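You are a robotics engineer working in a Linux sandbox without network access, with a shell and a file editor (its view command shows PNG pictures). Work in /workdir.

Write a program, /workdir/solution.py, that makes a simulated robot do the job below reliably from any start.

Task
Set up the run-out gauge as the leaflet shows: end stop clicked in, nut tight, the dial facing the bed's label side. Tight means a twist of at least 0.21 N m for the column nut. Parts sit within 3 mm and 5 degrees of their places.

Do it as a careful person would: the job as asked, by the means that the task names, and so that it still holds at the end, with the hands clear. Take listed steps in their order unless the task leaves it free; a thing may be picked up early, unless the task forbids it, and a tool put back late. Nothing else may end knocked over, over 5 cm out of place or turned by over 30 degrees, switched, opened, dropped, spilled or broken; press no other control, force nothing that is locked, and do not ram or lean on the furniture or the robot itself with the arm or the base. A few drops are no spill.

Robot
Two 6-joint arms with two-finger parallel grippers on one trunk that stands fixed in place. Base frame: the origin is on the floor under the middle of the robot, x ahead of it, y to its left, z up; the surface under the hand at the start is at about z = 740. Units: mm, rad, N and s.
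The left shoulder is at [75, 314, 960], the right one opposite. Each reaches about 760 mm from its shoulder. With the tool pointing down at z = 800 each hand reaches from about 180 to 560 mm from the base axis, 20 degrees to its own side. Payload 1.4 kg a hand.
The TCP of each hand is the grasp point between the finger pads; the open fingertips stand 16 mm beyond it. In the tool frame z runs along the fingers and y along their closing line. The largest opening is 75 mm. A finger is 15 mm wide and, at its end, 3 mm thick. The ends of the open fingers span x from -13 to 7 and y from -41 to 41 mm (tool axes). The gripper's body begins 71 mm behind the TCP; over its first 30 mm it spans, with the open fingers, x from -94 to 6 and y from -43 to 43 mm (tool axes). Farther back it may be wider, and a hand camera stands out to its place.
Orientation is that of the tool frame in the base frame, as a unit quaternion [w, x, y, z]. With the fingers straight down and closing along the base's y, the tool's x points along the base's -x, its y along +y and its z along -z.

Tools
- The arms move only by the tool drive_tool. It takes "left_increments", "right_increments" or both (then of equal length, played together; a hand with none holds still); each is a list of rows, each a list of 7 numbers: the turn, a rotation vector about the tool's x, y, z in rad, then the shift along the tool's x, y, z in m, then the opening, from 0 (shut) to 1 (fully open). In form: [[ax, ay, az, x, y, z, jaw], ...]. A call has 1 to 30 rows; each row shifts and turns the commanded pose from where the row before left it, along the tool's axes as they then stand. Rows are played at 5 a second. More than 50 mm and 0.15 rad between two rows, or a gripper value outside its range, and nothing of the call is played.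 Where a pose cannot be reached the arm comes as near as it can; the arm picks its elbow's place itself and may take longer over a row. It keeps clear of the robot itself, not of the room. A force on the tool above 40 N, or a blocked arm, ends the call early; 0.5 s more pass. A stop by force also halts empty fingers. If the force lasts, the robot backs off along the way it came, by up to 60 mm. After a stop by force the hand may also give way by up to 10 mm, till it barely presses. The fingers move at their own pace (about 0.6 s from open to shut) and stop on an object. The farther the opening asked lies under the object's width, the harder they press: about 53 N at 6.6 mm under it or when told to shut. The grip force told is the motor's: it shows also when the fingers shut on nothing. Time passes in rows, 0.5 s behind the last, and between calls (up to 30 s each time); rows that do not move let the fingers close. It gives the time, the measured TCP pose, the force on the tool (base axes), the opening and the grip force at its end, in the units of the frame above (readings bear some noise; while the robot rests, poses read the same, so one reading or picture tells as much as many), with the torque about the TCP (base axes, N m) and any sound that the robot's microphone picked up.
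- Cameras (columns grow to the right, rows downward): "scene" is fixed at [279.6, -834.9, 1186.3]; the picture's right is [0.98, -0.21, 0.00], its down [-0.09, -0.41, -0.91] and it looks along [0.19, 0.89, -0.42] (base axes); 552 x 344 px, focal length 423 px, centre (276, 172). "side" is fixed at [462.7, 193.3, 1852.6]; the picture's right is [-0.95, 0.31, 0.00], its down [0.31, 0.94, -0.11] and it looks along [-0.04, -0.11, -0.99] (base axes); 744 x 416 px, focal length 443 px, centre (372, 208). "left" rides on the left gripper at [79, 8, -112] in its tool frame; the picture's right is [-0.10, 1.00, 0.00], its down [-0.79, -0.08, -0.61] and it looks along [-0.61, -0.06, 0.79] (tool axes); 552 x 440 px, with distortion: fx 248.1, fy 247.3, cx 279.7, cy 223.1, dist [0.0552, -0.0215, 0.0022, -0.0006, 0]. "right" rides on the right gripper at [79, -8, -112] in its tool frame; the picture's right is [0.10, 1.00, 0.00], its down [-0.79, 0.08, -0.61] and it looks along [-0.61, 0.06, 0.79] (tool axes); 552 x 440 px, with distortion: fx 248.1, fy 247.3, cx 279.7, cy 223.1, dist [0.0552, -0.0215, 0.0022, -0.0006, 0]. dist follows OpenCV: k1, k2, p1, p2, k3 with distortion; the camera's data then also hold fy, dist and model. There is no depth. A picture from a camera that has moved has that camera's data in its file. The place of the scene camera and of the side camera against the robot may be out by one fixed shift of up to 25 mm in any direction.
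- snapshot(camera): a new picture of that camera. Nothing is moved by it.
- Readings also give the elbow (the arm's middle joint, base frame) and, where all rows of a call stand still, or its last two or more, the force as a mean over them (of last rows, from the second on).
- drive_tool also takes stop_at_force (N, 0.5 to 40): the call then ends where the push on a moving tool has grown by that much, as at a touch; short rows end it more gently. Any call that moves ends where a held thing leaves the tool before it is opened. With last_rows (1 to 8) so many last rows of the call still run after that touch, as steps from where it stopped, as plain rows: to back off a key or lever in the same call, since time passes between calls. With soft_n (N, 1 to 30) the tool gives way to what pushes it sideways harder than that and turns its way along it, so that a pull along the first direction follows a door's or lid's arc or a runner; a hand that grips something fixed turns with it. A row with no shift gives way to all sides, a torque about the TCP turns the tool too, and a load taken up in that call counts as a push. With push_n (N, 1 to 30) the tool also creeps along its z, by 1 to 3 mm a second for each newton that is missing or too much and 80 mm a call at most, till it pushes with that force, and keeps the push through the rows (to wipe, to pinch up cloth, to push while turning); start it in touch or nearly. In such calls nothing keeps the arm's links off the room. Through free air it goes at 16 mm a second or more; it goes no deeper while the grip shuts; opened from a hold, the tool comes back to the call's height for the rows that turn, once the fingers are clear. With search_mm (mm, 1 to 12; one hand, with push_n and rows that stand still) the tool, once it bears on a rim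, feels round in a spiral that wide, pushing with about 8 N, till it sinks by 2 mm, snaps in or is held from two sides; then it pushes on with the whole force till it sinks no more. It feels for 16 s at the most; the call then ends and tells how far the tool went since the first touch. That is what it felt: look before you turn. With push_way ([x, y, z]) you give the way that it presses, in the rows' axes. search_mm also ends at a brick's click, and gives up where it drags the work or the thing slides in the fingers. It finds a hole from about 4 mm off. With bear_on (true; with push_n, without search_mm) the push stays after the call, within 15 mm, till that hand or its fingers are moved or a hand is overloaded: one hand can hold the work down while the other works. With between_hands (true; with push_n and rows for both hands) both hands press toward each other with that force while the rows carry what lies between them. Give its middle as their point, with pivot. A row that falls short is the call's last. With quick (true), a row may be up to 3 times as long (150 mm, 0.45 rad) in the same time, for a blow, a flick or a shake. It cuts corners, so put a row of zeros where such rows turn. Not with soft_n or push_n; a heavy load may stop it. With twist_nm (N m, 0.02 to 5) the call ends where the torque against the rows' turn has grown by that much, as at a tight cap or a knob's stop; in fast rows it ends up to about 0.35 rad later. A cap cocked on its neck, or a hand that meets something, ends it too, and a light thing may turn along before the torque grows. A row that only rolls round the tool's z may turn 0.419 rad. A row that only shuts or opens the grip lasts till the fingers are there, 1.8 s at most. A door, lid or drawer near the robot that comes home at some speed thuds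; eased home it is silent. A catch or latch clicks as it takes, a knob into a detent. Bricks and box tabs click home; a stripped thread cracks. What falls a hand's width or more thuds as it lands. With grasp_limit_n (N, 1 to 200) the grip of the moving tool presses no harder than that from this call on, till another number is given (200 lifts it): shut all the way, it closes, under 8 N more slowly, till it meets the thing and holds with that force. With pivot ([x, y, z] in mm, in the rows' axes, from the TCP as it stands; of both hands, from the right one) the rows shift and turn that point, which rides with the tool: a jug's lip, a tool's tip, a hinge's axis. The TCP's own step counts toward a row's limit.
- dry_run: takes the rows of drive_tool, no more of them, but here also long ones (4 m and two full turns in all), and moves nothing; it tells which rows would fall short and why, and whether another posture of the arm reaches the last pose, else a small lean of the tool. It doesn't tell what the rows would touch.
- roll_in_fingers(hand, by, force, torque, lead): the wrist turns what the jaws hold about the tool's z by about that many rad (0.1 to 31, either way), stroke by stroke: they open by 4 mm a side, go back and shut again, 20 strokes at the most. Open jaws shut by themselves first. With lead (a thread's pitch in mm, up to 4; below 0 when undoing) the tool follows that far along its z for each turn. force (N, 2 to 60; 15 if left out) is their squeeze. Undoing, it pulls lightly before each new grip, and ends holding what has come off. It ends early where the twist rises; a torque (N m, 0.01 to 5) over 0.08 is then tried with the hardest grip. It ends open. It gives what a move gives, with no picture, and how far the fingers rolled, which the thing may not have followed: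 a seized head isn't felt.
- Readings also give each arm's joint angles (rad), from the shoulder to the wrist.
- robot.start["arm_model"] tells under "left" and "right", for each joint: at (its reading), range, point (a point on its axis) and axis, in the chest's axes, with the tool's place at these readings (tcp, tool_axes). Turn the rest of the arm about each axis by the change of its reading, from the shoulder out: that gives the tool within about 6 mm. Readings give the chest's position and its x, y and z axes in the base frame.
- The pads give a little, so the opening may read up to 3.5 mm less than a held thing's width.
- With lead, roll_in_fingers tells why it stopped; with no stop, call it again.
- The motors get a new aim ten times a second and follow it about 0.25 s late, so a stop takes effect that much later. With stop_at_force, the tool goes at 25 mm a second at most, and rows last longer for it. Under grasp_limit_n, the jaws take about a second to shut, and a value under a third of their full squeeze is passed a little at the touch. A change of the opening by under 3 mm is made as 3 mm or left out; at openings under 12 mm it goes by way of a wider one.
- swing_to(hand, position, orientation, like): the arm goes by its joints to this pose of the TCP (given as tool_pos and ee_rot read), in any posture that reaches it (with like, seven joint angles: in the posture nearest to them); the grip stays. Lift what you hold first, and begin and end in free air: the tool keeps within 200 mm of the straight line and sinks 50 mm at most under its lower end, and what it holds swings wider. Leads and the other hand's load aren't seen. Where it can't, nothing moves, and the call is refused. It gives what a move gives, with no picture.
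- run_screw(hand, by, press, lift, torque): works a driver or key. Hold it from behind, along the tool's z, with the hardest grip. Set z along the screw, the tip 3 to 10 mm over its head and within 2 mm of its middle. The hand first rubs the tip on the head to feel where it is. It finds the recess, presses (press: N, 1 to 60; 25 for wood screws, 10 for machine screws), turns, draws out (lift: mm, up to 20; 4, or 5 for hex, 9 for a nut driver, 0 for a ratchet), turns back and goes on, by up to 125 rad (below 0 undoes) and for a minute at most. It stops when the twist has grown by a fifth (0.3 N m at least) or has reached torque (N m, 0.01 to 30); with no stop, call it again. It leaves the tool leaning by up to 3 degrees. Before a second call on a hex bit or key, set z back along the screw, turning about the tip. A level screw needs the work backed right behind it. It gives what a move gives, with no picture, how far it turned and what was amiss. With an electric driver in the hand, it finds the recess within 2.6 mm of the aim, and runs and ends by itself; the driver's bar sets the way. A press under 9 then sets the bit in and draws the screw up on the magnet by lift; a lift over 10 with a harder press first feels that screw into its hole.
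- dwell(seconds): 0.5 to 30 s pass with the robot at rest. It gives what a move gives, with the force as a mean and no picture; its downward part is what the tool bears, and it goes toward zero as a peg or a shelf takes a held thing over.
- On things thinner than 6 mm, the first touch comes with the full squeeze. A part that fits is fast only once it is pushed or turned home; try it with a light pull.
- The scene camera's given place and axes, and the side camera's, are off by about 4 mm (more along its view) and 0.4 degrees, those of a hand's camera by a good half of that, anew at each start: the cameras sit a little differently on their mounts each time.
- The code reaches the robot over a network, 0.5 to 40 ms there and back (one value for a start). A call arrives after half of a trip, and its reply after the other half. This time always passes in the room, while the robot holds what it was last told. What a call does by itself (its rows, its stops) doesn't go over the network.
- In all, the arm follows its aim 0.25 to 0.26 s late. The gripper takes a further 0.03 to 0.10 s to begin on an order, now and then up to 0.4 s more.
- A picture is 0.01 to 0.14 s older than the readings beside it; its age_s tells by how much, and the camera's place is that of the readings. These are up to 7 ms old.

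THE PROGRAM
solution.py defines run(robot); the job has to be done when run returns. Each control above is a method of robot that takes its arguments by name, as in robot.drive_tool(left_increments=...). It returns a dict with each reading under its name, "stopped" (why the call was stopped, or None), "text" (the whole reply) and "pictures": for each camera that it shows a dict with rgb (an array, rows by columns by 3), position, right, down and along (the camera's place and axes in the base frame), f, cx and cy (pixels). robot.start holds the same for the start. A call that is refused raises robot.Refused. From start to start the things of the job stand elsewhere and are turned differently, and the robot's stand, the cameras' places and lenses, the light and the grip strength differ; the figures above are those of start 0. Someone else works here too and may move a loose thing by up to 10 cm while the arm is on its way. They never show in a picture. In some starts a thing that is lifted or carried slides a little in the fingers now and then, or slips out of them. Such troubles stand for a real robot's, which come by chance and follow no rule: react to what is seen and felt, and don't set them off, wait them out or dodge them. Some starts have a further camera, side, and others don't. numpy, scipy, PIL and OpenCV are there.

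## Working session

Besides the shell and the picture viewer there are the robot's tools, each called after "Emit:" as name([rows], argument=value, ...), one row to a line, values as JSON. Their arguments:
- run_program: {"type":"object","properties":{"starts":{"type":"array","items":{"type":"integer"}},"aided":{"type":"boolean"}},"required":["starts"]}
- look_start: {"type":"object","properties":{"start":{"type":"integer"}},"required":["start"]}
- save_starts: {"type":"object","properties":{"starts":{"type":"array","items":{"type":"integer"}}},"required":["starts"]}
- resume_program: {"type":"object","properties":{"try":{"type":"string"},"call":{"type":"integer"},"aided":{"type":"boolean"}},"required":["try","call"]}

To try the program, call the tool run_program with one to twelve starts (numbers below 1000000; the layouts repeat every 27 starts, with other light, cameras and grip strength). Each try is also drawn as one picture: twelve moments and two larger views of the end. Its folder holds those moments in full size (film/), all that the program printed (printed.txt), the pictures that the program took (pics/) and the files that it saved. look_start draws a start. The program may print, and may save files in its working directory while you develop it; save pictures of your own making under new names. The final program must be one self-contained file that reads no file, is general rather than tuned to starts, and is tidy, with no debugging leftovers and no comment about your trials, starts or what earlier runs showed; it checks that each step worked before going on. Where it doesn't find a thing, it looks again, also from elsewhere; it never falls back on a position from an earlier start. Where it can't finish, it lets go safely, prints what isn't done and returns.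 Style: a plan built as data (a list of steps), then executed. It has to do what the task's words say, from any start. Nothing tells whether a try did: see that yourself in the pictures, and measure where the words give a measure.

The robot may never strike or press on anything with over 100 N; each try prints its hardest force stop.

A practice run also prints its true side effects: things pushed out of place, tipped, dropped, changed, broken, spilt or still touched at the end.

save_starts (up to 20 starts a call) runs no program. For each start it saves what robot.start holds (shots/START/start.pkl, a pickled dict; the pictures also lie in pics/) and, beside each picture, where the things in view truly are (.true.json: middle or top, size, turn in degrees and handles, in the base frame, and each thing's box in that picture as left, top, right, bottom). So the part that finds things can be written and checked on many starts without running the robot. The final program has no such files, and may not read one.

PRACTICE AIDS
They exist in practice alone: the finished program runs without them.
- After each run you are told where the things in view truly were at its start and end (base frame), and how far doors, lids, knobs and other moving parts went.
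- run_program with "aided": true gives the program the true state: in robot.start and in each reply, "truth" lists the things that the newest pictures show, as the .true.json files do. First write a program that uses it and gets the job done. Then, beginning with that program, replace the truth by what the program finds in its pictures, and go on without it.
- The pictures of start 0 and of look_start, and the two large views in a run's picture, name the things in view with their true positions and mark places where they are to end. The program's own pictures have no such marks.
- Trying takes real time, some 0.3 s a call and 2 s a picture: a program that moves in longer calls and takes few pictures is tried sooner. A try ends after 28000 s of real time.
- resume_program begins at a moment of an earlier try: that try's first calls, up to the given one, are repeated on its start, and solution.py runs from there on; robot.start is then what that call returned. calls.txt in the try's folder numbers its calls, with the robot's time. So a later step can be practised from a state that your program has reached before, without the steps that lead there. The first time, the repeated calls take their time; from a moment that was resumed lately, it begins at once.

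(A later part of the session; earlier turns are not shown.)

```bash
cd /workdir && cat src/a_geom.py src/b_shape.py
```

```text
"""Sets up the run-out gauge: stands, rollers, end stop, column, bar, dial arm, nut and dial.

Every part has a solid model.  The hand cameras fit these models to the edges in their pictures, and
one Kalman filter holds the parts' poses together with the errors of both arms.  A planner picks the
hand and the grip for each part, with a set-down or a hand-over where one grip will not do.
Lengths are in mm, angles in rad, poses are 4 x 4 matrices.
"""
from collections import Counter
from contextlib import suppress
from dataclasses import dataclass, field, replace
from functools import lru_cache
from itertools import islice, product

import cv2
import numpy as np
from scipy.spatial import ConvexHull
from scipy.spatial.transform import Rotation

DEG = np.pi / 180
X, Y, Z = np.eye(3)
HERE = np.eye(4)
TABLE = 740.


class Trouble(Exception):
    """A step did not go as it should."""


# ---------------------------------------------------------------------------------------------- poses

def unit(v):
    return v / np.linalg.norm(v, axis=-1, keepdims=True)


def skew(v):
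    return np.array([[0, -v[2], v[1]], [v[2], 0, -v[0]], [-v[1], v[0], 0.]])


def pose(R=np.eye(3), p=(0, 0, 0)):
    R, p = np.asarray(R, float), np.asarray(p, float)
    M = np.zeros(np.broadcast_shapes(R.shape[:-2], p.shape[:-1]) + (4, 4))
    M[..., :3, :3], M[..., :3, 3], M[..., 3, 3] = R, p, 1
    return M


def shift(x=0, y=0, z=0):
    return pose(p=np.stack(np.broadcast_arrays(x, y, z), -1))


def turn(axis, angle):
    K, a = skew(axis), np.asarray(angle, float)[..., None, None]
    return pose(np.eye(3) + np.sin(a) * K + (1 - np.cos(a)) * (K @ K))


def spins(axis, count):
    return turn(axis, np.arange(count) * 2 * np.pi / count)


def combine(*sets):
    """All products of one pose from each set."""
    M = HERE[None]
    for N in sets:
        M = (M[:, None] @ np.reshape(N, (-1, 4, 4))).reshape(-1, 4, 4)
    return M


def apply(M, points):
    return points @ np.swapaxes(M[..., :3, :3], -1, -2) + M[..., None, :3, 3]


def inverse(M):
    R = np.swapaxes(M[..., :3, :3], -1, -2)
    return pose(R, -(R @ M[..., :3, 3:])[..., 0])


def from_vector(x):
    """The pose with shift x[:3] and rotation vector x[3:]."""
    return pose(cv2.Rodrigues(np.array(x[3:], float))[0], x[:3])


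def to_vector(M):
    return np.r_[M[:3, 3], Rotation.from_matrix(M[:3, :3]).as_rotvec()]


def adjoint(M):
    R = M[:3, :3]
    return np.block([[R, skew(M[:3, 3]) @ R], [np.zeros((3, 3)), R]])


def apart(A, B):
    """Distance and angle between two poses."""
    x = to_vector(inverse(A) @ B)
    return np.linalg.norm(x[:3]), np.linalg.norm(x[3:])


def between(A, B, count):
    """Poses on the straight way from A (left out) to B."""
    x = to_vector(inverse(A) @ B)
    return np.array([A @ from_vector(x * k / count) for k in range(1, count + 1)])


def spread(*sd):
    """Covariance of a pose from deviations in mm (three) and degrees (three)."""
    return np.diag((np.array(sd) * [1, 1, 1, DEG, DEG, DEG]) ** 2)


# ----------------------------------------------------------------------------------------- kinematics

DOWN = turn(Y, np.pi)
WRIST = np.array([-44, 0, -166.3, 1])
UPPER_ARM, FOREARM, FOREARM_BEND = 264, np.hypot(245, 60), np.arctan2(60, 245)
JOINT_LOW = np.array([-2.58, -1.53, 0.52, -1.53, 0.04, -2.05])
JOINT_HIGH = np.array([3.01, 2.05, 2.86, 1.53, 3.10, 2.05])


def link_frames(side, q):
    """Frames of the six links and of the tool, from the arm's foot; side is 1 (right) or -1 (left)."""
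    q = np.moveaxis(q, -1, 0)
    steps = [turn(Z, side * q[0]), shift(20) @ turn(Y, q[1]), shift(z=UPPER_ARM) @ turn(Y, q[2] - np.pi / 2),
             shift(245, 0, 60) @ turn(Y, q[3] - np.pi / 2), shift(z=-74) @ turn(X, side * (np.pi / 2 - q[4])),
             turn(Z, -side * q[5]), shift(WRIST[0], 0, WRIST[2]) @ DOWN]
    frames = steps[:1]
    for step in steps[1:]:
        frames.append(frames[-1] @ step)
    return frames


def solve_joints(side, tool):
    """Joint angles for tool poses given from the arm's foot; out of reach the arm is stretched."""
    w = tool @ WRIST
    heading = np.arctan2(w[..., 1], w[..., 0])
    E = turn(Z, -heading) @ tool @ DOWN
    pitch = np.arctan2(E[..., 0, 2], E[..., 2, 2])
    r, z = np.hypot(w[..., 0], w[..., 1]) - 20 + 74 * np.sin(pitch), w[..., 2] + 74 * np.cos(pitch)
    bend = np.arccos(np.clip((r * r + z * z - UPPER_ARM ** 2 - FOREARM ** 2) / (2 * UPPER_ARM * FOREARM), -1, 1))
    shoulder = np.arctan2(r, z) - np.arctan2(FOREARM * np.sin(bend), UPPER_ARM + FOREARM * np.cos(bend))
    elbow = bend + FOREARM_BEND
    return np.stack([side * heading, shoulder, elbow, pitch - shoulder - elbow + np.pi,
                     np.pi / 2 + side * np.arcsin(np.clip(E[..., 1, 2], -1, 1)),
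                     -side * np.arctan2(E[..., 1, 0], E[..., 1, 1])], -1)


def joint_axes(side, frames):
    """The joints' axes as twists, one a column."""
    axes = [side * frames[0][:3, 2], *(F[:3, 1] for F in frames[1:4]), -side * frames[4][:3, 0],
            -side * frames[5][:3, 2]]
    return np.vstack([np.cross([F[:3, 3] for F in frames[:6]], axes).T, np.transpose(axes)])


LINK_MASSES = ((1, 1.3, (0, 0, 132)), (2, 1., (125, 0, 55)), (3, .45, (0, 0, -55)), (4, .4, (0, 0, -35)),
               (6, .7, (-40, 0, -90)))


def gravity_torques(side, q):
    frames = link_frames(side, q)
    axes, torques = joint_axes(side, frames), np.zeros(6)
    for link, mass, centre in LINK_MASSES:
        weight, at = -Z * mass * 9.81, (frames[link] @ [*centre, 1])[:3]
        torques[:link + 1] += (np.r_[weight, np.cross(at, weight)] @ axes)[:link + 1] / 1000
    return torques


# --------------------------------------------------------------------------------------------- shapes

def outline(width, length, radius, step):
    """Points and outward normals round a rectangle with round corners."""
    points, normals = [], []
    for quarter in range(4):
        a, b = ((width, length), (length, width))[quarter % 2]
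        R = turn(Z, quarter * np.pi / 2)[:3, :3]
        count = int((b - 2 * radius) / step + .4)
        for t in (np.arange(count) + .5) / max(count, 1) - .5:
            points.append(R @ [a / 2, t * (b - 2 * radius), 0])
            normals.append(R[:, 0])
        count = int(2 * radius / step + .6)
        for t in (np.arange(count) + .5) / max(count, 1) * np.pi / 2:
            normals.append(R @ [np.cos(t), np.sin(t), 0])
            points.append(normals[-1] * radius + R @ [a / 2 - radius, b / 2 - radius, 0])
    return np.array(points), np.array(normals)


ALL_ROUND = (turn(Z, 2.4 * np.arange(400)) @ turn(Y, np.arccos(np.linspace(-.9975, .9975, 400))))[:, :3, 2]


class Shape:
    """A union of convex solids, with sample points on the edges that a camera can see."""

    def __init__(self, step=1.5):
        self.step, self.solids, self.corners = step, [], []
        self.edges = np.zeros((0, 10))   # point, normals of its two faces, 1 for a drawn line
        self.rounds = np.zeros((0, 13))  # point on an axis, the axis, radius, the quarter that is round

    def _edge(self, M, points, first, second, drawn=False):
        normals = [np.broadcast_to(n, points.shape) @ M[:3, :3].T for n in (first, second)]
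        self.edges = np.r_[self.edges, np.c_[apply(M, points), *normals, np.full(len(points), drawn)]]

    def hull(self, points):
        planes = ConvexHull(points).equations
        self.solids.append(planes[np.unique(planes.round(3), axis=0, return_index=True)[1]])
        self.corners.append(np.array(points, float))
        return self

    def block(self, width, length, z0, z1, radius=0, x=0, y=0, frame=HERE, foot=True):
        M = frame @ shift(x, y)
        points, normals = outline(width, length, radius, self.step)
        self._edge(M, points + z1 * Z, normals, Z)
        if foot:
            self._edge(M, points + z0 * Z, normals, -Z)
        count, ring = max(1, int((z1 - z0) / self.step + .4)), []
        heights = (z0 + (np.arange(count) + .5) / count * (z1 - z0))[:, None] * Z
        for i, j in product((1, -1), repeat=2):
            corner = np.array([i * (width / 2 - radius), j * (length / 2 - radius), 0])
            if radius:
                row = np.r_[M[:3, 2], radius, i * M[:3, 0], j * M[:3, 1]]
                self.rounds = np.r_[self.rounds, np.c_[apply(M, corner + heights), np.tile(row, (count, 1))]]
            else:
                self._edge(M, corner + heights, i * X, j * Y)
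            ring += [corner + radius * np.array([i * np.cos(a), j * np.sin(a), 0])
                     for a in np.linspace(0, np.pi / 2, 3 + int(radius / 5))]
        return self.hull(apply(M, np.r_[ring + z0 * Z, ring + z1 * Z]))

    def rod(self, diameter, z0, z1, **where):
        return self.block(diameter, diameter, z0, z1, diameter / 2, **where)

    def mark(self, width, length, z, radius=0, x=0, y=0, frame=HERE):
        """The rim of a hole or a label on a face that looks along z."""
        points, normals = outline(width, length, radius, self.step * .75)
        self._edge(frame @ shift(x, y), points + z * Z, -normals, Z, True)
        return self

    def bore(self, width, z0, z1, radius=0, y=0):
        """The two rims of a hole right through."""
        return self.mark(width, width, z1, radius, y=y).mark(width, width, -z0, radius, y=y, frame=DOWN)

    def wire(self, points, facing):
        """An outline seen from the given side."""
        for a, b in zip(np.array(points), np.array(points[1:])):
            count = int(np.linalg.norm(b - a) / self.step) + 1
            along = a + (b - a) * (np.arange(count)[:, None] + .5) / count
            side = unit(np.cross(b - a, facing))
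            self._edge(HERE, along, side, np.cross(side, unit(b - a)), True)
        return self

    def done(self):
        """Packs the solids and drops the edges that lie inside a face or inside the body."""
        most = max(map(len, self.solids))
        self.planes = np.array([np.resize(solid, (most, 4)) for solid in self.solids], 'f4')
        corners = np.vstack(self.corners)
        self.low, self.high = corners.min(0), corners.max(0)
        self.centre, self.radius = (self.low + self.high) / 2, np.linalg.norm(self.high - self.low) / 2
        points, first, second = self.edges[:, :3], self.edges[:, 3:6], self.edges[:, 6:9]
        a, b, both = (self.gap(points + .7 * (i * first + j * second)) < 0 for i, j in ((1, -1), (-1, 1), (1, 1)))
        self.edges = self.edges[(self.edges[:, 9] > 0) | ((a != b) == both)]
        return self

    def _heights(self, points):
        """Heights of the points over all planes: solids by planes by points."""
        return self.planes[..., :3] @ points.T.astype('f4') + self.planes[..., 3:]

    def gap(self, points):
        """A lower bound on the points' distance from the shape; negative inside."""
        return self._heights(points).max(1).min(0)

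    def hides(self, eye, points, grow):
        """Whether the shape, grown a little, stands between the eye and the points."""
        a, b = self._heights(eye[None]) - grow, self._heights(points) - grow
        t = a / np.where(np.abs(a - b) < 1e-6, 1e-6, a - b)
        enter, leave = np.where(a >= b, t, 0).max(1), np.where(a < b, t, 1).min(1)
        return (np.maximum(enter, 0) < np.minimum(leave, 1)).any(0)

    def contour(self, eye):
        """Points and tangents of the edges and outlines that face the eye."""
        e, r = self.edges, self.rounds
        sight = unit(eye - e[:, :3])
        first, second = (e[:, 3:6] * sight).sum(1), (e[:, 6:9] * sight).sum(1)
        faces = np.where(e[:, 9] > 0, second > .12, np.maximum(first, second) > .03)
        points, tangents = [e[faces, :3]], [np.cross(e[faces, 3:6], e[faces, 6:9])]
        axis, radius = r[:, 3:6], r[:, 6:7]
        sight = eye - r[:, :3]
        sight -= (sight * axis).sum(1, keepdims=True) * axis
        far = np.maximum(np.linalg.norm(sight, axis=1, keepdims=True), radius * 1.01)
        for sign in (1, -1):
            n = (radius * sight + sign * np.sqrt(far ** 2 - radius ** 2) * np.cross(axis, sight)) / far ** 2
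            on = ((n * r[:, 7:10]).sum(1) >= 0) & ((n * r[:, 10:13]).sum(1) > 0)
            points.append((r[:, :3] + radius * n)[on])
            tangents.append(axis[on])
        return np.vstack(points), np.vstack(tangents)

    @lru_cache(None)
    def sketches(self):
        """From each side in ALL_ROUND: short strokes (both ends) spread over the edges in sight, and their length."""
        strokes, lengths = [], []
        for side in ALL_ROUND:
            eye = self.centre + 240 * side
            points, tangents = self.contour(eye)
            run = np.cumsum(np.linalg.norm(np.cross(tangents, side), axis=1) * ~self.hides(eye, points, -.35))
            k = np.searchsorted(run, np.linspace(.003, .997, 144) * run[-1])
            strokes.append([points[k], points[k] + tangents[k]])
            lengths.append(run[-1])
        return np.array(strokes), np.array(lengths) / max(lengths)

    @lru_cache(None)
    def skin(self, step):
        """Points spread over the surface, the corners among them."""
        points = list(self.corners)
        for corners in self.corners:
            for triangle in corners[ConvexHull(corners).simplices]:
                n = int(2 * np.ptp(triangle, axis=0).max() / step) + 1
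                i, j = np.nonzero(np.add.outer(np.arange(n + 1), np.arange(n + 1)) <= n)
                points.append(np.c_[i, j, n - i - j] @ triangle / n)
        points = np.vstack(points)
        points = points[self.gap(points) > -.1]
        return points[np.unique(np.round(points / step), axis=0, return_index=True)[1]]


# ---------------------------------------------------------------------------------------- the gripper

PAD = np.array([-.5, 0, 9])   # the point of the finger pads that is set on a part
TIP = np.array([1.5, 0, 16])  # the middle of the shut fingers' end
FULL_OPENING = 75.
FINGER_SLICES = ((16, -4, 0, 2.8), (6, -14.8, .3, 4.5), (-10, -27.6, .8, 7.4), (-26, -41, 1.3, 15),
                 (-34, -62, 1.5, 26), (-38, -94, 1.6, 34), (-54, -94, 2, 34))   # z, far x, inner y, outer y


def finger_shape(side):
    shape = Shape(1.5)
    slices = [[(x, side * y, z) for x in (far, 7) for y in (inner, outer)] for z, far, inner, outer in FINGER_SLICES]
    for upper, lower in zip(slices, slices[1:]):
        shape.hull(upper + lower)
    outer = ((3.1, 14), (5.6, 0), (6.85, -8), (9.5, -16), (19.6, -40))
    inner = ((-5.9, 14), (-14.75, 6), (-21.6, -2), (-40, -26))
    shape.wire([(7, side * y, z) for y, z in outer], X)
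    shape.wire([(x, side * (16 - z) * .03, z) for x, z in inner], -side * Y)
    return shape.wire([(5, 0, 16), (-2, 0, 16)], -side * Y).done()


def box(*sides):
    return list(product(*sides))


FINGERS = {side: finger_shape(side) for side in (1, -1)}
PALM = Shape(9).hull(box((-95, 7), (-50, 50), (-78, -52))).rod(58, -200, -78, x=-44).done()
CAMERA = Shape().block(25, 42, -21, 0, frame=shift(79, 0, -112) @ turn(Y, -37.5 * DEG)).hull(
    box((-16, 80), (-12, 12), (-126, -110))).done()
LINKS = {1: Shape().hull(box((-38, 38), (-42, 42), (-35, 300))).done(),
         2: Shape().hull(box((-35, 35), (-38, 38), (-35, 35)) + box((30, 280), (-36, 36), (28, 95))).done(),
         3: Shape().hull(box((-45, 62), (-36, 36), (-105, 0))).done()}
TRUNK = Shape().hull(box((-250, 125), (-420, 420), (0, 945))).done()


def opening_for(width):
    return min(width + 16, FULL_OPENING)


@lru_cache(None)
def hand_balls(opening):
    """The hand as balls (x, y, z, radius) in the tool frame; they grow away from the fingertips."""
    parts = [PALM.skin(20), CAMERA.skin(12)]
    for side, finger in FINGERS.items():
        fine, coarse = finger.skin(5), finger.skin(13)
        parts.append(np.r_[fine[fine[:, 2] > -2], coarse[coarse[:, 2] <= -2]] + side * opening / 2 * Y)
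    points = np.vstack(parts)
    return np.c_[points, np.clip(-.1 * points[:, 2], 0, 4)]


# ------------------------------------------------------------------------------------------ the parts

FLIP = spins(Y, 2)
ALONG_X, UPSIDE_DOWN = turn(Y, np.pi / 2), turn(Y, np.pi)
BED_TOP, SOCKET_TOP, STOP_X, BAR_Y = 18, 46, -128.5, -22


def notched_walls(shape, length, notches, floor):
    """Two walls with notches for the rollers' axles."""
    ends = [-length / 2] + [y + side * 4.4 for y in notches for side in (-1, 1)] + [length / 2]
    for x in (-10.4, 10.4):
        shape.block(6.1, length, 9, floor, x=x)
        for a, b in zip(ends[::2], ends[1::2]):
            shape.block(6.1, b - a, floor - 1, 41, x=x, y=(a + b) / 2)
    return shape


def bed_shape():
    shape = Shape(2.5).block(290, 124, 1, BED_TOP - .4, 5.3)
    shape.step = 1.5
    shape.block(34, 34, BED_TOP - 1, SOCKET_TOP - .6, 3.3, y=36, foot=False).mark(14.1, 14.1, SOCKET_TOP - .6, y=36)
    for x, y in product((-75, 75), (-19, 19)):
        shape.rod(7.9, BED_TOP - 1, 27.5, x=x, y=BAR_Y + y, foot=False)
    shape.mark(10.1, 10.1, BED_TOP - .4, 5.05, x=STOP_X, y=BAR_Y)
    return shape.mark(56.5, 13.3, BED_TOP - .4, y=-51.7)


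def stand_shape():
    shape = notched_walls(Shape().block(26.9, 57.2, .5, 15.3), 57.2, (-16.5, 16.5), 31)
    return shape.bore(8, .5, 15.3, 4, y=-19).bore(8, .5, 15.3, 4, y=19)


def rest_shape():
    shape = Shape(2).block(156.5, 44, 1, 5.5, 2.8)
    for x in (-68, 68):
        shape.block(12, 42, 4, 20, x=x).block(12, 16.4, 19, 26, x=x, y=-12.8).block(12, 16.4, 19, 26, x=x, y=12.8)
    return shape


def dial_shape():
    case = shift(z=34) @ turn(X, np.pi / 2)
    shape = Shape().rod(55.6, -8.5, 8.5, frame=case).mark(51, 51, 8.5, 25.5, frame=case)
    return shape.rod(15, 0, 8).rod(8, -21.5, 1).rod(4.2, -38, -20)


@dataclass
class Grip:
    """A way to take a part: where the pads go, the axis they close along, and how poor a hold it is."""
    centres: list
    axis: np.ndarray
    width: float
    cost: float = 0


@dataclass(eq=False)
class Kind:
    """A kind of thing: its model, its colours, and the ways it can be gripped and can lie."""
    name: str
    shape: Shape
    colours: tuple
    grips: tuple = ()
    symmetry: np.ndarray = field(default_factory=lambda: HERE[None])
    stands: tuple = (HERE,)   # orientations in which it may be set down on the table
    falls: tuple = ()         # further orientations in which it may come to lie
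    marks: tuple = ()         # colours, each with points where it shows
    twins: tuple = (HERE,)    # turns after which it looks nearly the same
    telltale: tuple = ()      # two corners of the box in which those looks differ
    weight: float = .5

    def __post_init__(self):
        self.shape.done()
        self.round = len(self.symmetry) > 4
        self.stands, self.falls = ([self.resting(M) for M in poses] for poses in (self.stands, self.falls))
        tools, self.widths, self.costs = np.zeros((0, 4, 4)), np.zeros(0), np.zeros(0)
        for grip in self.grips:
            across = unit(np.cross(grip.axis, Z if abs(grip.axis[2]) < .9 else Y))
            frame = pose(np.c_[across, grip.axis, np.cross(across, grip.axis)])
            for tool in combine(pose(p=grip.centres), frame, spins(Z, 2), spins(Y, 48), pose(p=-PAD)):
                if not (np.abs(self.symmetry[:, None] @ tool - tools).max((2, 3)) < .01).any():
                    tools = np.r_[tools, [tool]]
                    self.widths, self.costs = np.r_[self.widths, grip.width], np.r_[self.costs, grip.cost]
        usable = np.array(list(map(self.admits, tools, self.widths)), bool)
        self.tools, self.widths, self.costs = tools[usable], self.widths[usable], self.costs[usable]

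    def admits(self, tool, width):
        """Whether a hand at this pose clears the part when open, and meets it only with the pads when shut."""
        return all(self.shape.gap(apply(tool, hand_balls(opening)[:, :3])).min() > least
                   for opening, least in ((opening_for(width), 2.5), (width, -.8)))

    def distance(self, A, B):
        """How far the corners of the part's box lie apart at two poses, symmetry allowed for."""
        corners = np.array(box(*zip(self.shape.low, self.shape.high)))
        return np.linalg.norm(apply(A @ self.symmetry, corners) - apply(B, corners), axis=-1).max(-1).min()

    def middle(self, M):
        return (M @ [*self.shape.centre, 1])[..., :3]

    def resting(self, M):
        """The orientation M, lowered on to the table."""
        low = apply(M, np.vstack(self.shape.corners))[:, 2].min()
        return shift(z=TABLE - (0 if 0 <= low <= 1 else low)) @ M


def heights(*zs):
    return [(0, 0, z) for z in zs]


BED = Kind('bed', bed_shape(), ('teal',), marks=(('white', box(range(-26, 27, 4), (-56, -47.5), [18.5])),))
RACK = Kind('roller rack', notched_walls(Shape(2).block(60, 184, 1, 11.7, 4.7), 176, (-69, -23, 23, 69), 31),
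            ('cream',), symmetry=spins(Z, 2))
REST = Kind('bar rest', rest_shape(), ('cream',), symmetry=spins(Z, 2))
HOLDER = Kind('holder', Shape(2.5).block(168, 56, 1, 41.6, 4.6).mark(7.3, 7.3, 41.6, 3.65, x=54.4), ('cream',),
              marks=(('brass', box([-62], [0], range(50, 96, 5))),))
STAND = Kind('roller stand', stand_shape(), ('blue',),
             (Grip(heights(21), X, 27), Grip(heights(12), Y, 58, 1.5), Grip([(10.4, 0, 20.7)], Z, 41, 2.5)), spins(Z, 2),
             falls=(ALONG_X, turn(X, np.pi / 2), UPSIDE_DOWN))
ROLLER = Kind('roller', Shape().rod(32, -7, 7).rod(7.8, -20, 20), ('steel',),
              (Grip(heights(0), Z, 40), Grip([(13, 0, 0)], Z, 14, 1), Grip(heights(0), X, 32, 1)),
              combine(FLIP, spins(Z, 36)), (), (ALONG_X, turn(Y, 47 * DEG)))
STOP = Kind('end stop', Shape().rod(14.7, 0, 57.7).rod(9.6, -12, 1), ('brass',),
            (Grip(heights(30, 48), X, 15), Grip(heights(14), X, 15, .3), Grip(heights(4), X, 15, 1)), spins(Z, 24), (), (ALONG_X, HERE))
COLUMN = Kind('column', Shape().block(18.8, 18.8, 0, 48.3).block(13.4, 13.4, -27, 1).block(11.9, 11.9, 47, 60)
              .rod(6.5, 59, 79), ('dark',),
              (Grip(heights(14, 34), X, 19), Grip(heights(5, 43), X, 19, 1), Grip(heights(-16), X, 13.5, 2)),
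              spins(Z, 4), (), (ALONG_X, HERE), weight=1.5)
BAR = Kind('test bar', Shape(2.5).rod(9, -120, 120), ('steel',),
           (Grip(heights(0), X, 9), Grip(heights(32), X, 9, .5), Grip(heights(55), X, 9, 3)), combine(FLIP, spins(Z, 24)), (), (ALONG_X,))
DIAL_ARM = Kind('dial arm', Shape().block(26, 86, .7, 13.7, 5.5).bore(12.1, .7, 13.7, y=29)
                .bore(8, .7, 13.7, 4, y=-29), ('orange',),
                (Grip([(0, 0, 12)], X, 26), Grip([(0, y, 12) for y in (-32, -16, 16, 32)], X, 26, .7),
                 Grip(box((-7, 7), (-14, 14), [7.2]), Z, 13, 3)),
                falls=(ALONG_X,), twins=spins(Z, 2), telltale=((-8, -37, 0), (8, 37, 15)))
NUT = Kind('column nut', Shape().rod(27.8, 3.8, 13.8).rod(18, .7, 5).bore(8.2, .7, 13.8, 4.1), ('brass',),
           (Grip(heights(12), X, 28), Grip(heights(5.5), X, 28, 2), Grip([(9, 0, 7.2)], Z, 13, 3)),
           spins(Z, 24), falls=(ALONG_X, UPSIDE_DOWN))
DIAL = Kind('dial', dial_shape(), ('white', 'dark'),
            (Grip([(0, -3, 34), (0, 3, 34)], X, 55),
             *(Grip([(0, -3, 34), (0, 3, 34)], turn(Y, a * DEG)[:3, 0], 55, .4) for a in (-60, -40, -20, 20, 40, 60)),
             Grip([(0, 0, 34), (-12, 0, 42), (12, 0, 42)], Y, 18, .4)),
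            stands=(turn(X, np.pi / 2), turn(X, -np.pi / 2)),
            twins=combine(shift(z=34), spins(Y, 36), shift(z=-34)), telltale=((-8, -8, -40), (8, 8, 6)),
            marks=(('white', box((-9, 0, 9), [-9.5], (25, 34, 43))), ('dark', box((-9, 0, 9), [9.5], (25, 34, 43)))),
            weight=1)
```

```bash
cd /workdir && cat src/c_vision.py && sed -n 1,260p src/d_cell.py
```

```text
# --------------------------------------------------------------------------------------------- vision

COLOURS = {   # bounds on brightness, red over green and blue over green, as logarithms against the table
    'teal': ((-1.3, -.05), (-.7, -.1), (-.2, .12)),
    'blue': ((-2., .4), (-2., -.15), (.22, 2.)),
    'orange': ((-1.5, .5), (.5, 2.), (-3., -.3)),
    'brass': ((-1., .7), (.08, .5), (-3., -.42)),
    'cream': ((-.3, 1.), (-.02, .2), (-.4, -.075)),
    'white': ((.22, 2.), (-.1, .2), (-.25, .1)),
    'dark': ((-4., -.5), (-.12, .3), (-.3, .25)),
    'steel': ((-.6, 1.), (-.03, .25), (-.2, .1)),
}


class View:
    """A picture and its lens."""

    def __init__(self, picture):
        self.image = picture['rgb'].astype('f4')
        self.f = np.array([picture['f'], picture.get('fy', picture['f'])])
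        self.centre = np.array([picture['cx'], picture['cy']])
        self.lens = np.array(picture.get('dist', np.zeros(5)), float)
        self.size = np.array(self.image.shape[1::-1])
        self._fields = None

    def project(self, points):
        p = np.clip(points[..., :2] / np.maximum(points[..., 2:], 5), -1.6, 1.6)
        x, y, k = p[..., 0], p[..., 1], self.lens
        r = x * x + y * y
        scale = 1 + r * (k[0] + r * k[1])
        return np.stack([x * scale + 2 * k[2] * x * y + k[3] * (r + 2 * x * x),
                         y * scale + k[2] * (r + 2 * y * y) + 2 * k[3] * x * y], -1) * self.f + self.centre

    def shows(self, points):
        pixels = self.project(points)
        return (points[..., 2] > 20) & ((pixels > 3) & (pixels < self.size - 4)).all(-1)

    def motion(self, M, points):
        """How the pixels of a body's points move with its pose M: points by 2 by 6."""
        Q = apply(M, points)
        J = np.stack([self.project(Q + .05 * d) - self.project(Q - .05 * d) for d in M[:3, :3].T], -1) * 10
        return np.concatenate([J, np.cross(points[:, None], J)], -1)

    def normals(self, M, points, tangents):
        """Pixels of edge points, the edges' normals there, and their pixels per mm."""
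        pixels = self.project(apply(M, points))
        along = self.project(apply(M, points + .1 * tangents)) - pixels
        length = np.maximum(np.linalg.norm(along, axis=1), 1e-9)
        return pixels, along[:, ::-1] * [1, -1] / length[:, None], length * 10

    @staticmethod
    def read(image, pixels, method=cv2.INTER_LINEAR):
        return cv2.remap(image, pixels.astype('f4'), None, method, borderMode=cv2.BORDER_REPLICATE)

    def nearest_edges(self, pixels, normals, reach, sigma):
        """Offsets along the normals to the likeliest colour steps, and how clear each step is."""
        t, along = np.arange(-reach - 2, reach + 2.1, .5), normals[:, ::-1] * [-1, 1]
        line = pixels[:, None] + normals[:, None] * t[:, None]
        profile = sum(self.read(self.image, line + k * along[:, None], cv2.INTER_CUBIC) for k in (-1.5, -.5, .5, 1.5))
        step = (profile[:, 3:-1] - profile[:, 1:-3]) / 8 + (profile[:, 4:] - profile[:, :-4]) / 16
        grey = step.mean(-1)
        step = np.sqrt(grey ** 2 + 1.5 * ((step - grey[..., None]) ** 2).sum(-1))
        a, b, c = step[:, :-2], step[:, 1:-1], step[:, 2:]
        offsets = t[3:-3] + np.clip(.25 * (a - c) / np.minimum(a - 2 * b + c, -1e-6), -.5, .5)
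        b = np.where((b >= a) & (b > c) & (b > 2), b, 0)
        best = np.arange(len(b)), (b / (b + 12) * np.exp(-.5 * (offsets / max(1.5 * sigma, 1)) ** 2)).argmax(1)
        return offsets[best], b[best] ** 2 / (b[best] ** 2 + 4 ** 2)

    def edge_field(self, blur):
        """Thin edges as vectors of twice their angle, blurred."""
        if self._fields is None:
            image = cv2.GaussianBlur(self.image, (0, 0), .7)
            grey = image.mean(-1, keepdims=True)
            image = np.dstack([grey, 1.2 * (image - grey)])
            gx, gy = cv2.Sobel(image, -1, 1, 0) / 8, cv2.Sobel(image, -1, 0, 1) / 8
            field = np.dstack([(gx * gx - gy * gy).sum(-1), 2 * (gx * gy).sum(-1)])
            power = np.linalg.norm(field, axis=-1) + 1e-6
            ridge = np.maximum(np.sqrt(power) - cv2.GaussianBlur(np.sqrt(power), (0, 0), 2), 0) ** 2
            field *= (ridge / (ridge + 4) / power)[..., None]
            self._fields = {s: cv2.GaussianBlur(field, (0, 0), s) * float(np.hypot(1, s)) for s in (.7, 1.5, 3)}
        return self._fields[blur]

    def coloured(self, names, table):
        """1 where the picture has one of the named colours, given the table's colour."""
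        r, g, b = np.moveaxis(np.log((cv2.GaussianBlur(self.image, (0, 0), .8) + 4) / (table + 4)), -1, 0)
        tones = np.dstack([g, r - g, b - g])
        bounds = [np.transpose(COLOURS[name]) for name in names]
        return np.any([((tones > low) & (tones < high)).all(-1) for low, high in bounds], 0).astype('f4')

    def erase(self, mask, shape, M):
        """Clears a shape's silhouette in a mask."""
        for corners in shape.corners:
            Q = apply(M, corners)
            if Q[:, 2].min() > 20:
                cv2.fillConvexPoly(mask, cv2.convexHull(self.project(Q).round().astype('i4')), 0)


def unhidden(points, blockers):
    """Which points (camera frame) no blocker hides; a blocker is a shape, its pose and a margin."""
    free, rays = np.ones(len(points), bool), unit(points)
    for shape, M, grow in blockers:
        centre = M[:3, :3] @ shape.centre + M[:3, 3]
        ahead = rays @ centre
        near = np.flatnonzero(free & (centre @ centre - np.maximum(ahead, 0) ** 2 < (shape.radius + 5) ** 2))
        if len(near):
            back = inverse(M)
            free[near] = ~shape.hides(back[:3, 3], apply(back, points[near]), grow)
    return free


def visible_edges(view, shape, M, blockers, rng):
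    """Edge points and tangents that the view should show, their weights, and their share of all."""
    eye = inverse(M)[:3, 3]
    points, tangents = shape.contour(eye)
    scale = view.normals(M, points, tangents)[2]
    weights = np.minimum(scale * shape.step / 1.5, 1) * (scale * np.linalg.norm(eye - points, axis=1) > .25 * view.f[0])
    keep = np.flatnonzero(rng.random(len(points)) < weights * min(1, 700 / (weights.sum() + 1)))
    keep = keep[~shape.hides(eye, points[keep], -.35)]
    Q = apply(M, points[keep])
    shown = view.shows(Q) & unhidden(Q, blockers)
    return points[keep[shown]], tangents[keep[shown]], shown.sum() / max(len(keep), 1)


def search(view, M, points, tangents, cov, rng):
    """The change of pose, drawn from cov, that best lays the edge points on the picture's edges."""
    some = rng.permutation(len(points))[:200]
    pixels, n, _ = view.normals(M, points[some], tangents[some])
    wanted = np.c_[n[:, 0] ** 2 - n[:, 1] ** 2, 2 * n[:, 0] * n[:, 1]].astype('f4').ravel() / len(n)
    values, vectors = np.linalg.eigh(cov)
    modes = vectors * np.sqrt(np.maximum(values, 0))
    moves = (view.motion(M, points[some]) @ modes).reshape(-1, 6)
    _, sizes, order = np.linalg.svd(moves, full_matrices=False)
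    sizes = sizes / np.sqrt(len(n)) + 1e-9
    moves, modes = (moves @ order.T).astype('f4'), modes @ order.T
    z = rng.standard_normal((int(np.clip(40 * np.prod(np.maximum(sizes, 1)), 200, 3000)), 6)) * 1.2 * (sizes > .4)
    z[0] = 0
    for blur, jitter, keep in ((3, 0, 30), (3, 2, 25), (1.5, 1.5, 20), (1.5, 1, 15), (.7, .7, 10), (.7, .4, 1)):
        if jitter:
            z = np.r_[z, np.repeat(z, 12, 0) + rng.standard_normal((12 * len(z), 6)) * np.minimum(jitter / sizes, .5)]
        found = view.read(view.edge_field(blur), (z.astype('f4') @ moves.T).reshape(len(z), -1, 2) + pixels.astype('f4'))
        z = z[np.argsort(.004 * (z * z).sum(1) - found.reshape(len(z), -1) @ wanted)[:keep]]
    return modes @ z[0]


@dataclass
class Fit:
    """A pose in the camera's frame, with the curvature and the slope of the evidence for it."""
    pose: np.ndarray
    weight: np.ndarray
    pull: np.ndarray
    found: float   # share of the expected edges that were found, in the worst direction
    shown: float   # share of the edges that nothing hides
    surprise: float   # how many deviations it lies from the prior pose
    points: np.ndarray
    trust: np.ndarray

    def evidence(self, low, high):
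        """How much the edges within a box speak for this pose."""
        return (self.trust - .15)[((self.points > low) & (self.points < high)).all(1)].sum()


def fit(view, shape, prior, cov, blockers, rng):
    """Fits a shape near a prior pose to the view; None if too little of it is in sight."""
    M = prior
    points, tangents, shown = visible_edges(view, shape, M, blockers, rng)
    if len(points) >= 20:
        J = view.motion(M, points)
        if np.einsum('nij,jk,nik->n', J, cov, J).mean() > .8:
            M = M @ from_vector(search(view, M, points, tangents, cov, rng))
            points, tangents, shown = visible_edges(view, shape, M, blockers, rng)
    if len(points) < 20:
        return None
    for reach, sigma in ((3, 1.3), (2.5, 1.), (2, .8), (2, .7), (2, .7)):
        pixels, normals, _ = view.normals(M, points, tangents)
        offsets, clear = view.nearest_edges(pixels, normals, reach, sigma)
        trust = clear / (1 + (offsets / sigma) ** 2) ** 2
        J = np.einsum('ni,nij->nj', normals, view.motion(M, points))
        w = trust / (.3 ** 2 * (1 + trust.sum() / 40))
        weight, pull, gone = J.T @ (J * w[:, None]), J.T @ (w * offsets), to_vector(inverse(prior) @ M)
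        step = np.linalg.solve(np.eye(6) + cov @ weight, cov @ (pull + weight @ gone)) - gone
        M, pull = M @ from_vector(step), pull - weight @ step
    floor, trust = 4 * np.eye(2), clear / (1 + offsets ** 4)
    found = np.linalg.solve(normals.T @ normals + floor, normals.T @ (normals * trust[:, None]) + floor * trust.mean())
    surprise = np.sqrt(gone @ np.linalg.solve(cov + spread(.3, .3, .3, .5, .5, .5), gone))
    return Fit(M, weight, pull, np.linalg.eigvals(found).real.min(), shown, surprise, points, trust)


# ------------------------------------------------------------------------------- what is known, and how well

class Filter:
    """A Kalman filter over the errors of its members: arms, cameras and things."""

    def __init__(self):
        self.members, self.cov = [], np.zeros((0, 0))

    def join(self, member, cov):
        size = len(self.cov)
        self.cov = np.pad(self.cov, (0, len(cov)))
        self.cov[size:, size:] = cov
        self.members.append(member)
        return slice(size, len(self.cov))

    def link(self, frame, base):
        """The pose of a frame in a base frame (None for the room), and how it moves with the errors."""
        motion = frame.motion() - (base.motion() if base else 0)
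        return (inverse(base.pose) if base else HERE) @ frame.pose, adjoint(inverse(frame.pose)) @ motion

    def doubt(self, frame, base):
        A = self.link(frame, base)[1]
        return A @ self.cov @ A.T

    def learn(self, frame, base, measured, weight, pull=np.zeros(6)):
        """Takes in evidence on the pose of a frame in a base frame."""
        total = np.zeros(len(self.cov))
        for _ in range(3):
            M, A = self.link(frame, base)
            PA = self.cov @ A.T
            gain = PA @ np.linalg.inv(np.eye(6) + weight @ A @ PA)
            step = gain @ (pull + weight @ (to_vector(inverse(M) @ measured) + A @ total)) - total
            total += step
            for member in self.members:
                member.correct(step[member.slot])
            if np.abs(A @ step * [1, 1, 1, 200, 200, 200]).max() < 1:
                break
        self.cov -= gain @ weight @ PA.T
        self.cov = (self.cov + self.cov.T) / 2


class Frame:
    """Something with an uncertain pose on a parent: a frame, an arm's tool, or None for the room."""

    def __init__(self, belief, parent, local, cov):
        self.belief, self.parent, self.local = belief, parent, local
        self.slot = belief.join(self, cov)

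    @property
    def pose(self):
        return self.parent.pose @ self.local if self.parent else self.local

    def motion(self):
        J = self.parent.motion() if self.parent else np.zeros((6, len(self.belief.cov)))
        J[:, self.slot] += adjoint(self.pose)
        return J

    def correct(self, step):
        self.local = self.local @ from_vector(step)

    def loosen(self, cov):
        self.belief.cov[self.slot, self.slot] += cov

    def attach(self, parent):
        """Changes the parent and keeps the pose."""
        self.local, A = self.belief.link(self, parent)
        self.parent, cov = parent, self.belief.cov
        cov[self.slot] = A @ cov
        cov[:, self.slot] = cov @ A.T

    def move(self, M):
        """Moves the frame by M, given in its own axes."""
        A, cov = adjoint(inverse(M)), self.belief.cov
        self.local = self.local @ M
        cov[self.slot] = A @ cov[self.slot]
        cov[:, self.slot] = cov[:, self.slot] @ A.T

    def put(self, parent, local, cov):
        """Forgets what was known of the pose."""
        self.parent, self.local = parent, local
        self.belief.cov[self.slot] = self.belief.cov[:, self.slot] = 0
        self.loosen(cov)


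class Thing(Frame):
    def __init__(self, belief, kind, parent=None, local=HERE, cov=np.zeros((6, 6))):
        super().__init__(belief, parent, local, cov)
        self.kind, self.shape = kind, kind.shape
        self.lost, self.stored = parent is None, parent is not None
        self.fell = self.fitted = self.nudged = False
        self.score, self.hints = 0, []   # its best fit so far, and places where it may have been glimpsed

    @property
    def known(self):
        return not self.lost and (not isinstance(self.parent, Thing) or self.parent.known)

    @property
    def middle(self):
        return self.kind.middle(self.pose)

    @property
    def free(self):
        return not (self.fitted or self.stored)

    @property
    def root(self):
        return self.parent.root if isinstance(self.parent, Thing) else self

    def loosen(self, cov):
        matters = np.r_[np.ones(5), not self.kind.round]   # nothing tells a round thing's spin
        super().loosen(cov * np.outer(matters, matters))

    def lose(self, fell=False):
        spot = np.r_[self.middle[:2], TABLE]
        self.hints = [(9, spot)] + [(0, spot + 120 * way) for way in (-X, X, -Y, Y)]
        self.put(None, self.pose, 0)
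        self.lost, self.fell, self.fitted, self.stored, self.score = True, self.fell or fell, False, False, 0

    def lay(self, near, rest):
        """Sets the thing level on the table near a pose, the same way up as rest."""
        lean = near[:3, :3] @ rest[:3, :3].T
        level = pose(p=[*near[:2, 3], rest[2, 3]]) @ turn(Z, np.arctan2(lean[1, 0], lean[0, 0])) @ pose(rest[:3, :3])
        self.put(None, level, self.cov_in_room(0, 0, .15, .1, .1, 0, at=level))

    def slack(self):
        """The covariance of a small mishap: a slide in the fingers, a nudge, or a part that is not home."""
        if isinstance(self.parent, Arm):
            return self.parent.cov_of_held(4, .1, 4, .5, 10, .5)
        return self.cov_in_room(2, 2, 4, 4, 4, 5) if self.parent else self.cov_in_room(7, 7, 0, 0, 0, 6)

    def cov_in_room(self, *sd, at=None):
        """A covariance given along the room's axes, about the thing's middle, in the thing's frame."""
        A = adjoint(pose((self.pose if at is None else at)[:3, :3].T, self.shape.centre))
        return A @ spread(*sd) @ A.T


class Arm:
    """An arm: its readings, the errors between them and its true pose, and its commands."""
    OFFSET, SAG, LASH, DRIFT, FOOT = (slice(6 * k, 6 * k + 6) for k in range(5))
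    ERRORS = np.r_[np.zeros(6), np.array([0, .04, .05, .3, .4, 0, -.1, -.02, 0, 0, -.06, -.06]) * DEG, np.zeros(12)]
    DRIFT_SD = np.array([.08, .06, .06, .14, .14, .16]) * DEG
    ERROR_SD = np.r_[np.array([1.2, 1, 1, 2.5, 3, 3.5, 0, .05, .05, .3, .4, .4, .08, .04, .04, .08, .08, .08]) * DEG,
                     DRIFT_SD, 11, 11, 6, .7 * DEG, DEG, 0]
    FRICTION = np.array([.17, .41, .29, .2, .22, .22]) * DEG
    STIFFNESS = np.array([70, 65, 70, 11, 9, 10]) * 1000.   # N mm a rad

    def __init__(self, cell, name, side):
        self.cell, self.name, self.side = cell, name, side
        self.held, self.width = None, 0   # the thing in the fingers and its width between them
        self.failed = []                  # tool poses from which the present step has gone wrong
        start = cell.robot.start
        self.foot = shift(*start['arm_model'][name]['point'][0][:2]) @ pose(p=start['chest position'])
        self.errors, self.lash, self.angles, self.jaw = self.ERRORS.copy(), np.zeros(6), None, 1.
        self.slot = cell.belief.join(self, np.diag(self.ERROR_SD ** 2))
        self.read(start)
        self.aim, self.trials = self.angles, 5   # the standing command, and over how many moves it is averaged
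        picture = start['pictures'][name]
        U, _, V = np.linalg.svd(np.transpose([picture['right'], picture['down'], picture['along']]))
        mount = inverse(self.foot @ link_frames(side, self.angles)[-1]) @ pose(U @ V, picture['position'])
        self.camera = Frame(cell.belief, self, mount, spread(2, 2.2, 3, .3, .3, .3))
        self.table_colour = None

    def read(self, reply):
        """Takes the readings of a reply; the small errors are drawn anew as the joints move."""
        tool = link_frames(self.side, np.delete(reply[f'{self.name}_joint angles'], 2))[-1]
        tool[:3, 3] = reply[f'{self.name}_tool_pos'] - self.foot[:3, 3]
        angles = solve_joints(self.side, tool)
        moved = np.zeros(6) if self.angles is None else angles - self.angles
        if np.abs(moved).max() > .003:
            self.lash = np.clip(self.lash + moved / (.12 * DEG), -1, 1)
            kept = .97 * np.exp(-np.abs(moved).sum() / 1.5)
            drift, cov = np.arange(self.slot.start, self.slot.stop)[self.DRIFT], self.cell.belief.cov
            self.errors[self.DRIFT] *= kept
            cov[drift] *= kept
            cov[:, drift] *= kept
            cov[drift, drift] += (1 - kept ** 2) * self.DRIFT_SD ** 2
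        self.angles, self.torques = angles, gravity_torques(self.side, angles)
        self.reply, self.opening = reply, reply[f'{self.name}_grip_width']
        self.correct(0)

    def correct(self, step):
        self.errors += step
        self.base = self.foot @ from_vector(self.errors[self.FOOT])
        self.joints = self.angles + self.joint_errors(self.torques)
        self.frames = self.frames_at(self.joints)
        self.pose = self.frames[-1]

    @property
    def load(self):
        return self.held.kind.weight if self.held else 0

    def frames_at(self, joints):
        return [self.base @ F for F in link_frames(self.side, joints)]

    def joint_errors(self, torques):
        e = self.errors
        return e[self.OFFSET] + e[self.SAG] * torques + e[self.LASH] * self.lash + e[self.DRIFT]

    def motion(self):
        J, axes = np.zeros((6, len(self.cell.belief.cov))), joint_axes(self.side, self.frames)
        J[:, self.slot] = np.hstack([axes, axes * self.torques, axes * self.lash, axes, adjoint(self.base)])
        return J

    def solve(self, tools):
        return solve_joints(self.side, inverse(self.base) @ tools)

    def strain(self, tools, margin=.08):
        """A cost of tool poses that grows toward the joints' limits and near failed ones; infinite out of reach."""
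        angles = self.solve(tools) - self.errors[self.OFFSET]
        room = np.minimum(angles - JOINT_LOW, JOINT_HIGH - angles)
        stretched = (.22 / np.maximum(angles[..., 2] - JOINT_LOW[2], .01)) ** 2
        shunned = sum(2 * np.exp(-(((tools - M) / [.6, .6, .6, 70]) ** 2).sum((-2, -1))) for M in self.failed)
        return np.where(room.min(-1) > margin, (.05 / np.maximum(room, .01)).sum(-1) + stretched + shunned, np.inf)

    def solids(self, joints=None):
        """The arm's shapes with their poses, now or at other joint angles."""
        frames = self.frames if joints is None else self.frames_at(joints)
        return hand_solids(frames[-1], self.opening) + [(shape, frames[k]) for k, shape in LINKS.items()]

    def follow(self, path, free=True, **options):
        """Plays true joint angles, one set a row, with each command led by the joint's friction and load."""
        lead, last, rows = self.aim - self.angles - self.load * self.give(self.angles), self.angles, []
        for joints in path:
            wanted = joints - self.joint_errors(gravity_torques(self.side, joints))
            angles = np.clip(wanted, JOINT_LOW, JOINT_HIGH)
            if apart(*link_frames(self.side, np.array([wanted, angles]))[-1])[0] > 12:
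                raise Trouble(f'the {self.name} arm does not reach so far')
            lead, last = np.clip(lead + 8 * (angles - last), -self.FRICTION, self.FRICTION), angles
            rows += self.rows_to(angles + lead + self.load * self.give(angles))
        reply = self.play(rows, **options)
        if free and not reply['stopped']:
            distance, angle = apart(*link_frames(self.side, np.array([last, self.angles]))[-1])
            miss = max(distance, 130 * angle)
            note('miss', self.name, distance, angle / DEG) if miss > 4 else 0
            if miss > 15:
                self.reset()
                raise Trouble(f'the {self.name} hand has not got to where it was sent')
            self.trials = 2 if miss > 7 else min(self.trials + 1, 12)
            self.aim = self.aim + (self.angles - last) / self.trials
        return reply

    def reset(self):
        """Commands the very pose that is read, since rows only add to the standing command."""
        readings = (self.reply[f'{self.name}_{key}'] for key in ('tool_pos', 'ee_rot', 'joint angles'))
        position, orientation, like = ([*map(float, values)] for values in readings)
        self.aim, self.trials = self.angles, 2
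        with suppress(self.cell.robot.Refused):
            self.read(self.cell.robot.swing_to(hand=self.name, position=position, orientation=orientation, like=like))

    def rows_to(self, aim, step=45):
        """Rows that take the command on to the given joint angles."""
        distance, angle = apart(*link_frames(self.side, np.array([self.aim, aim]))[-1])
        tools = link_frames(self.side, np.linspace(self.aim, aim, int(max(distance / step, angle / .143)) + 2))[-1]
        self.aim = aim
        return [[*x[3:], *x[:3] / 1000] for x in map(to_vector, inverse(tools[:-1]) @ tools[1:])]

    def play(self, rows, **options):
        for first in range(0, len(rows), 30):
            chunk = [[*map(float, row), self.jaw] for row in rows[first:first + 30]]
```

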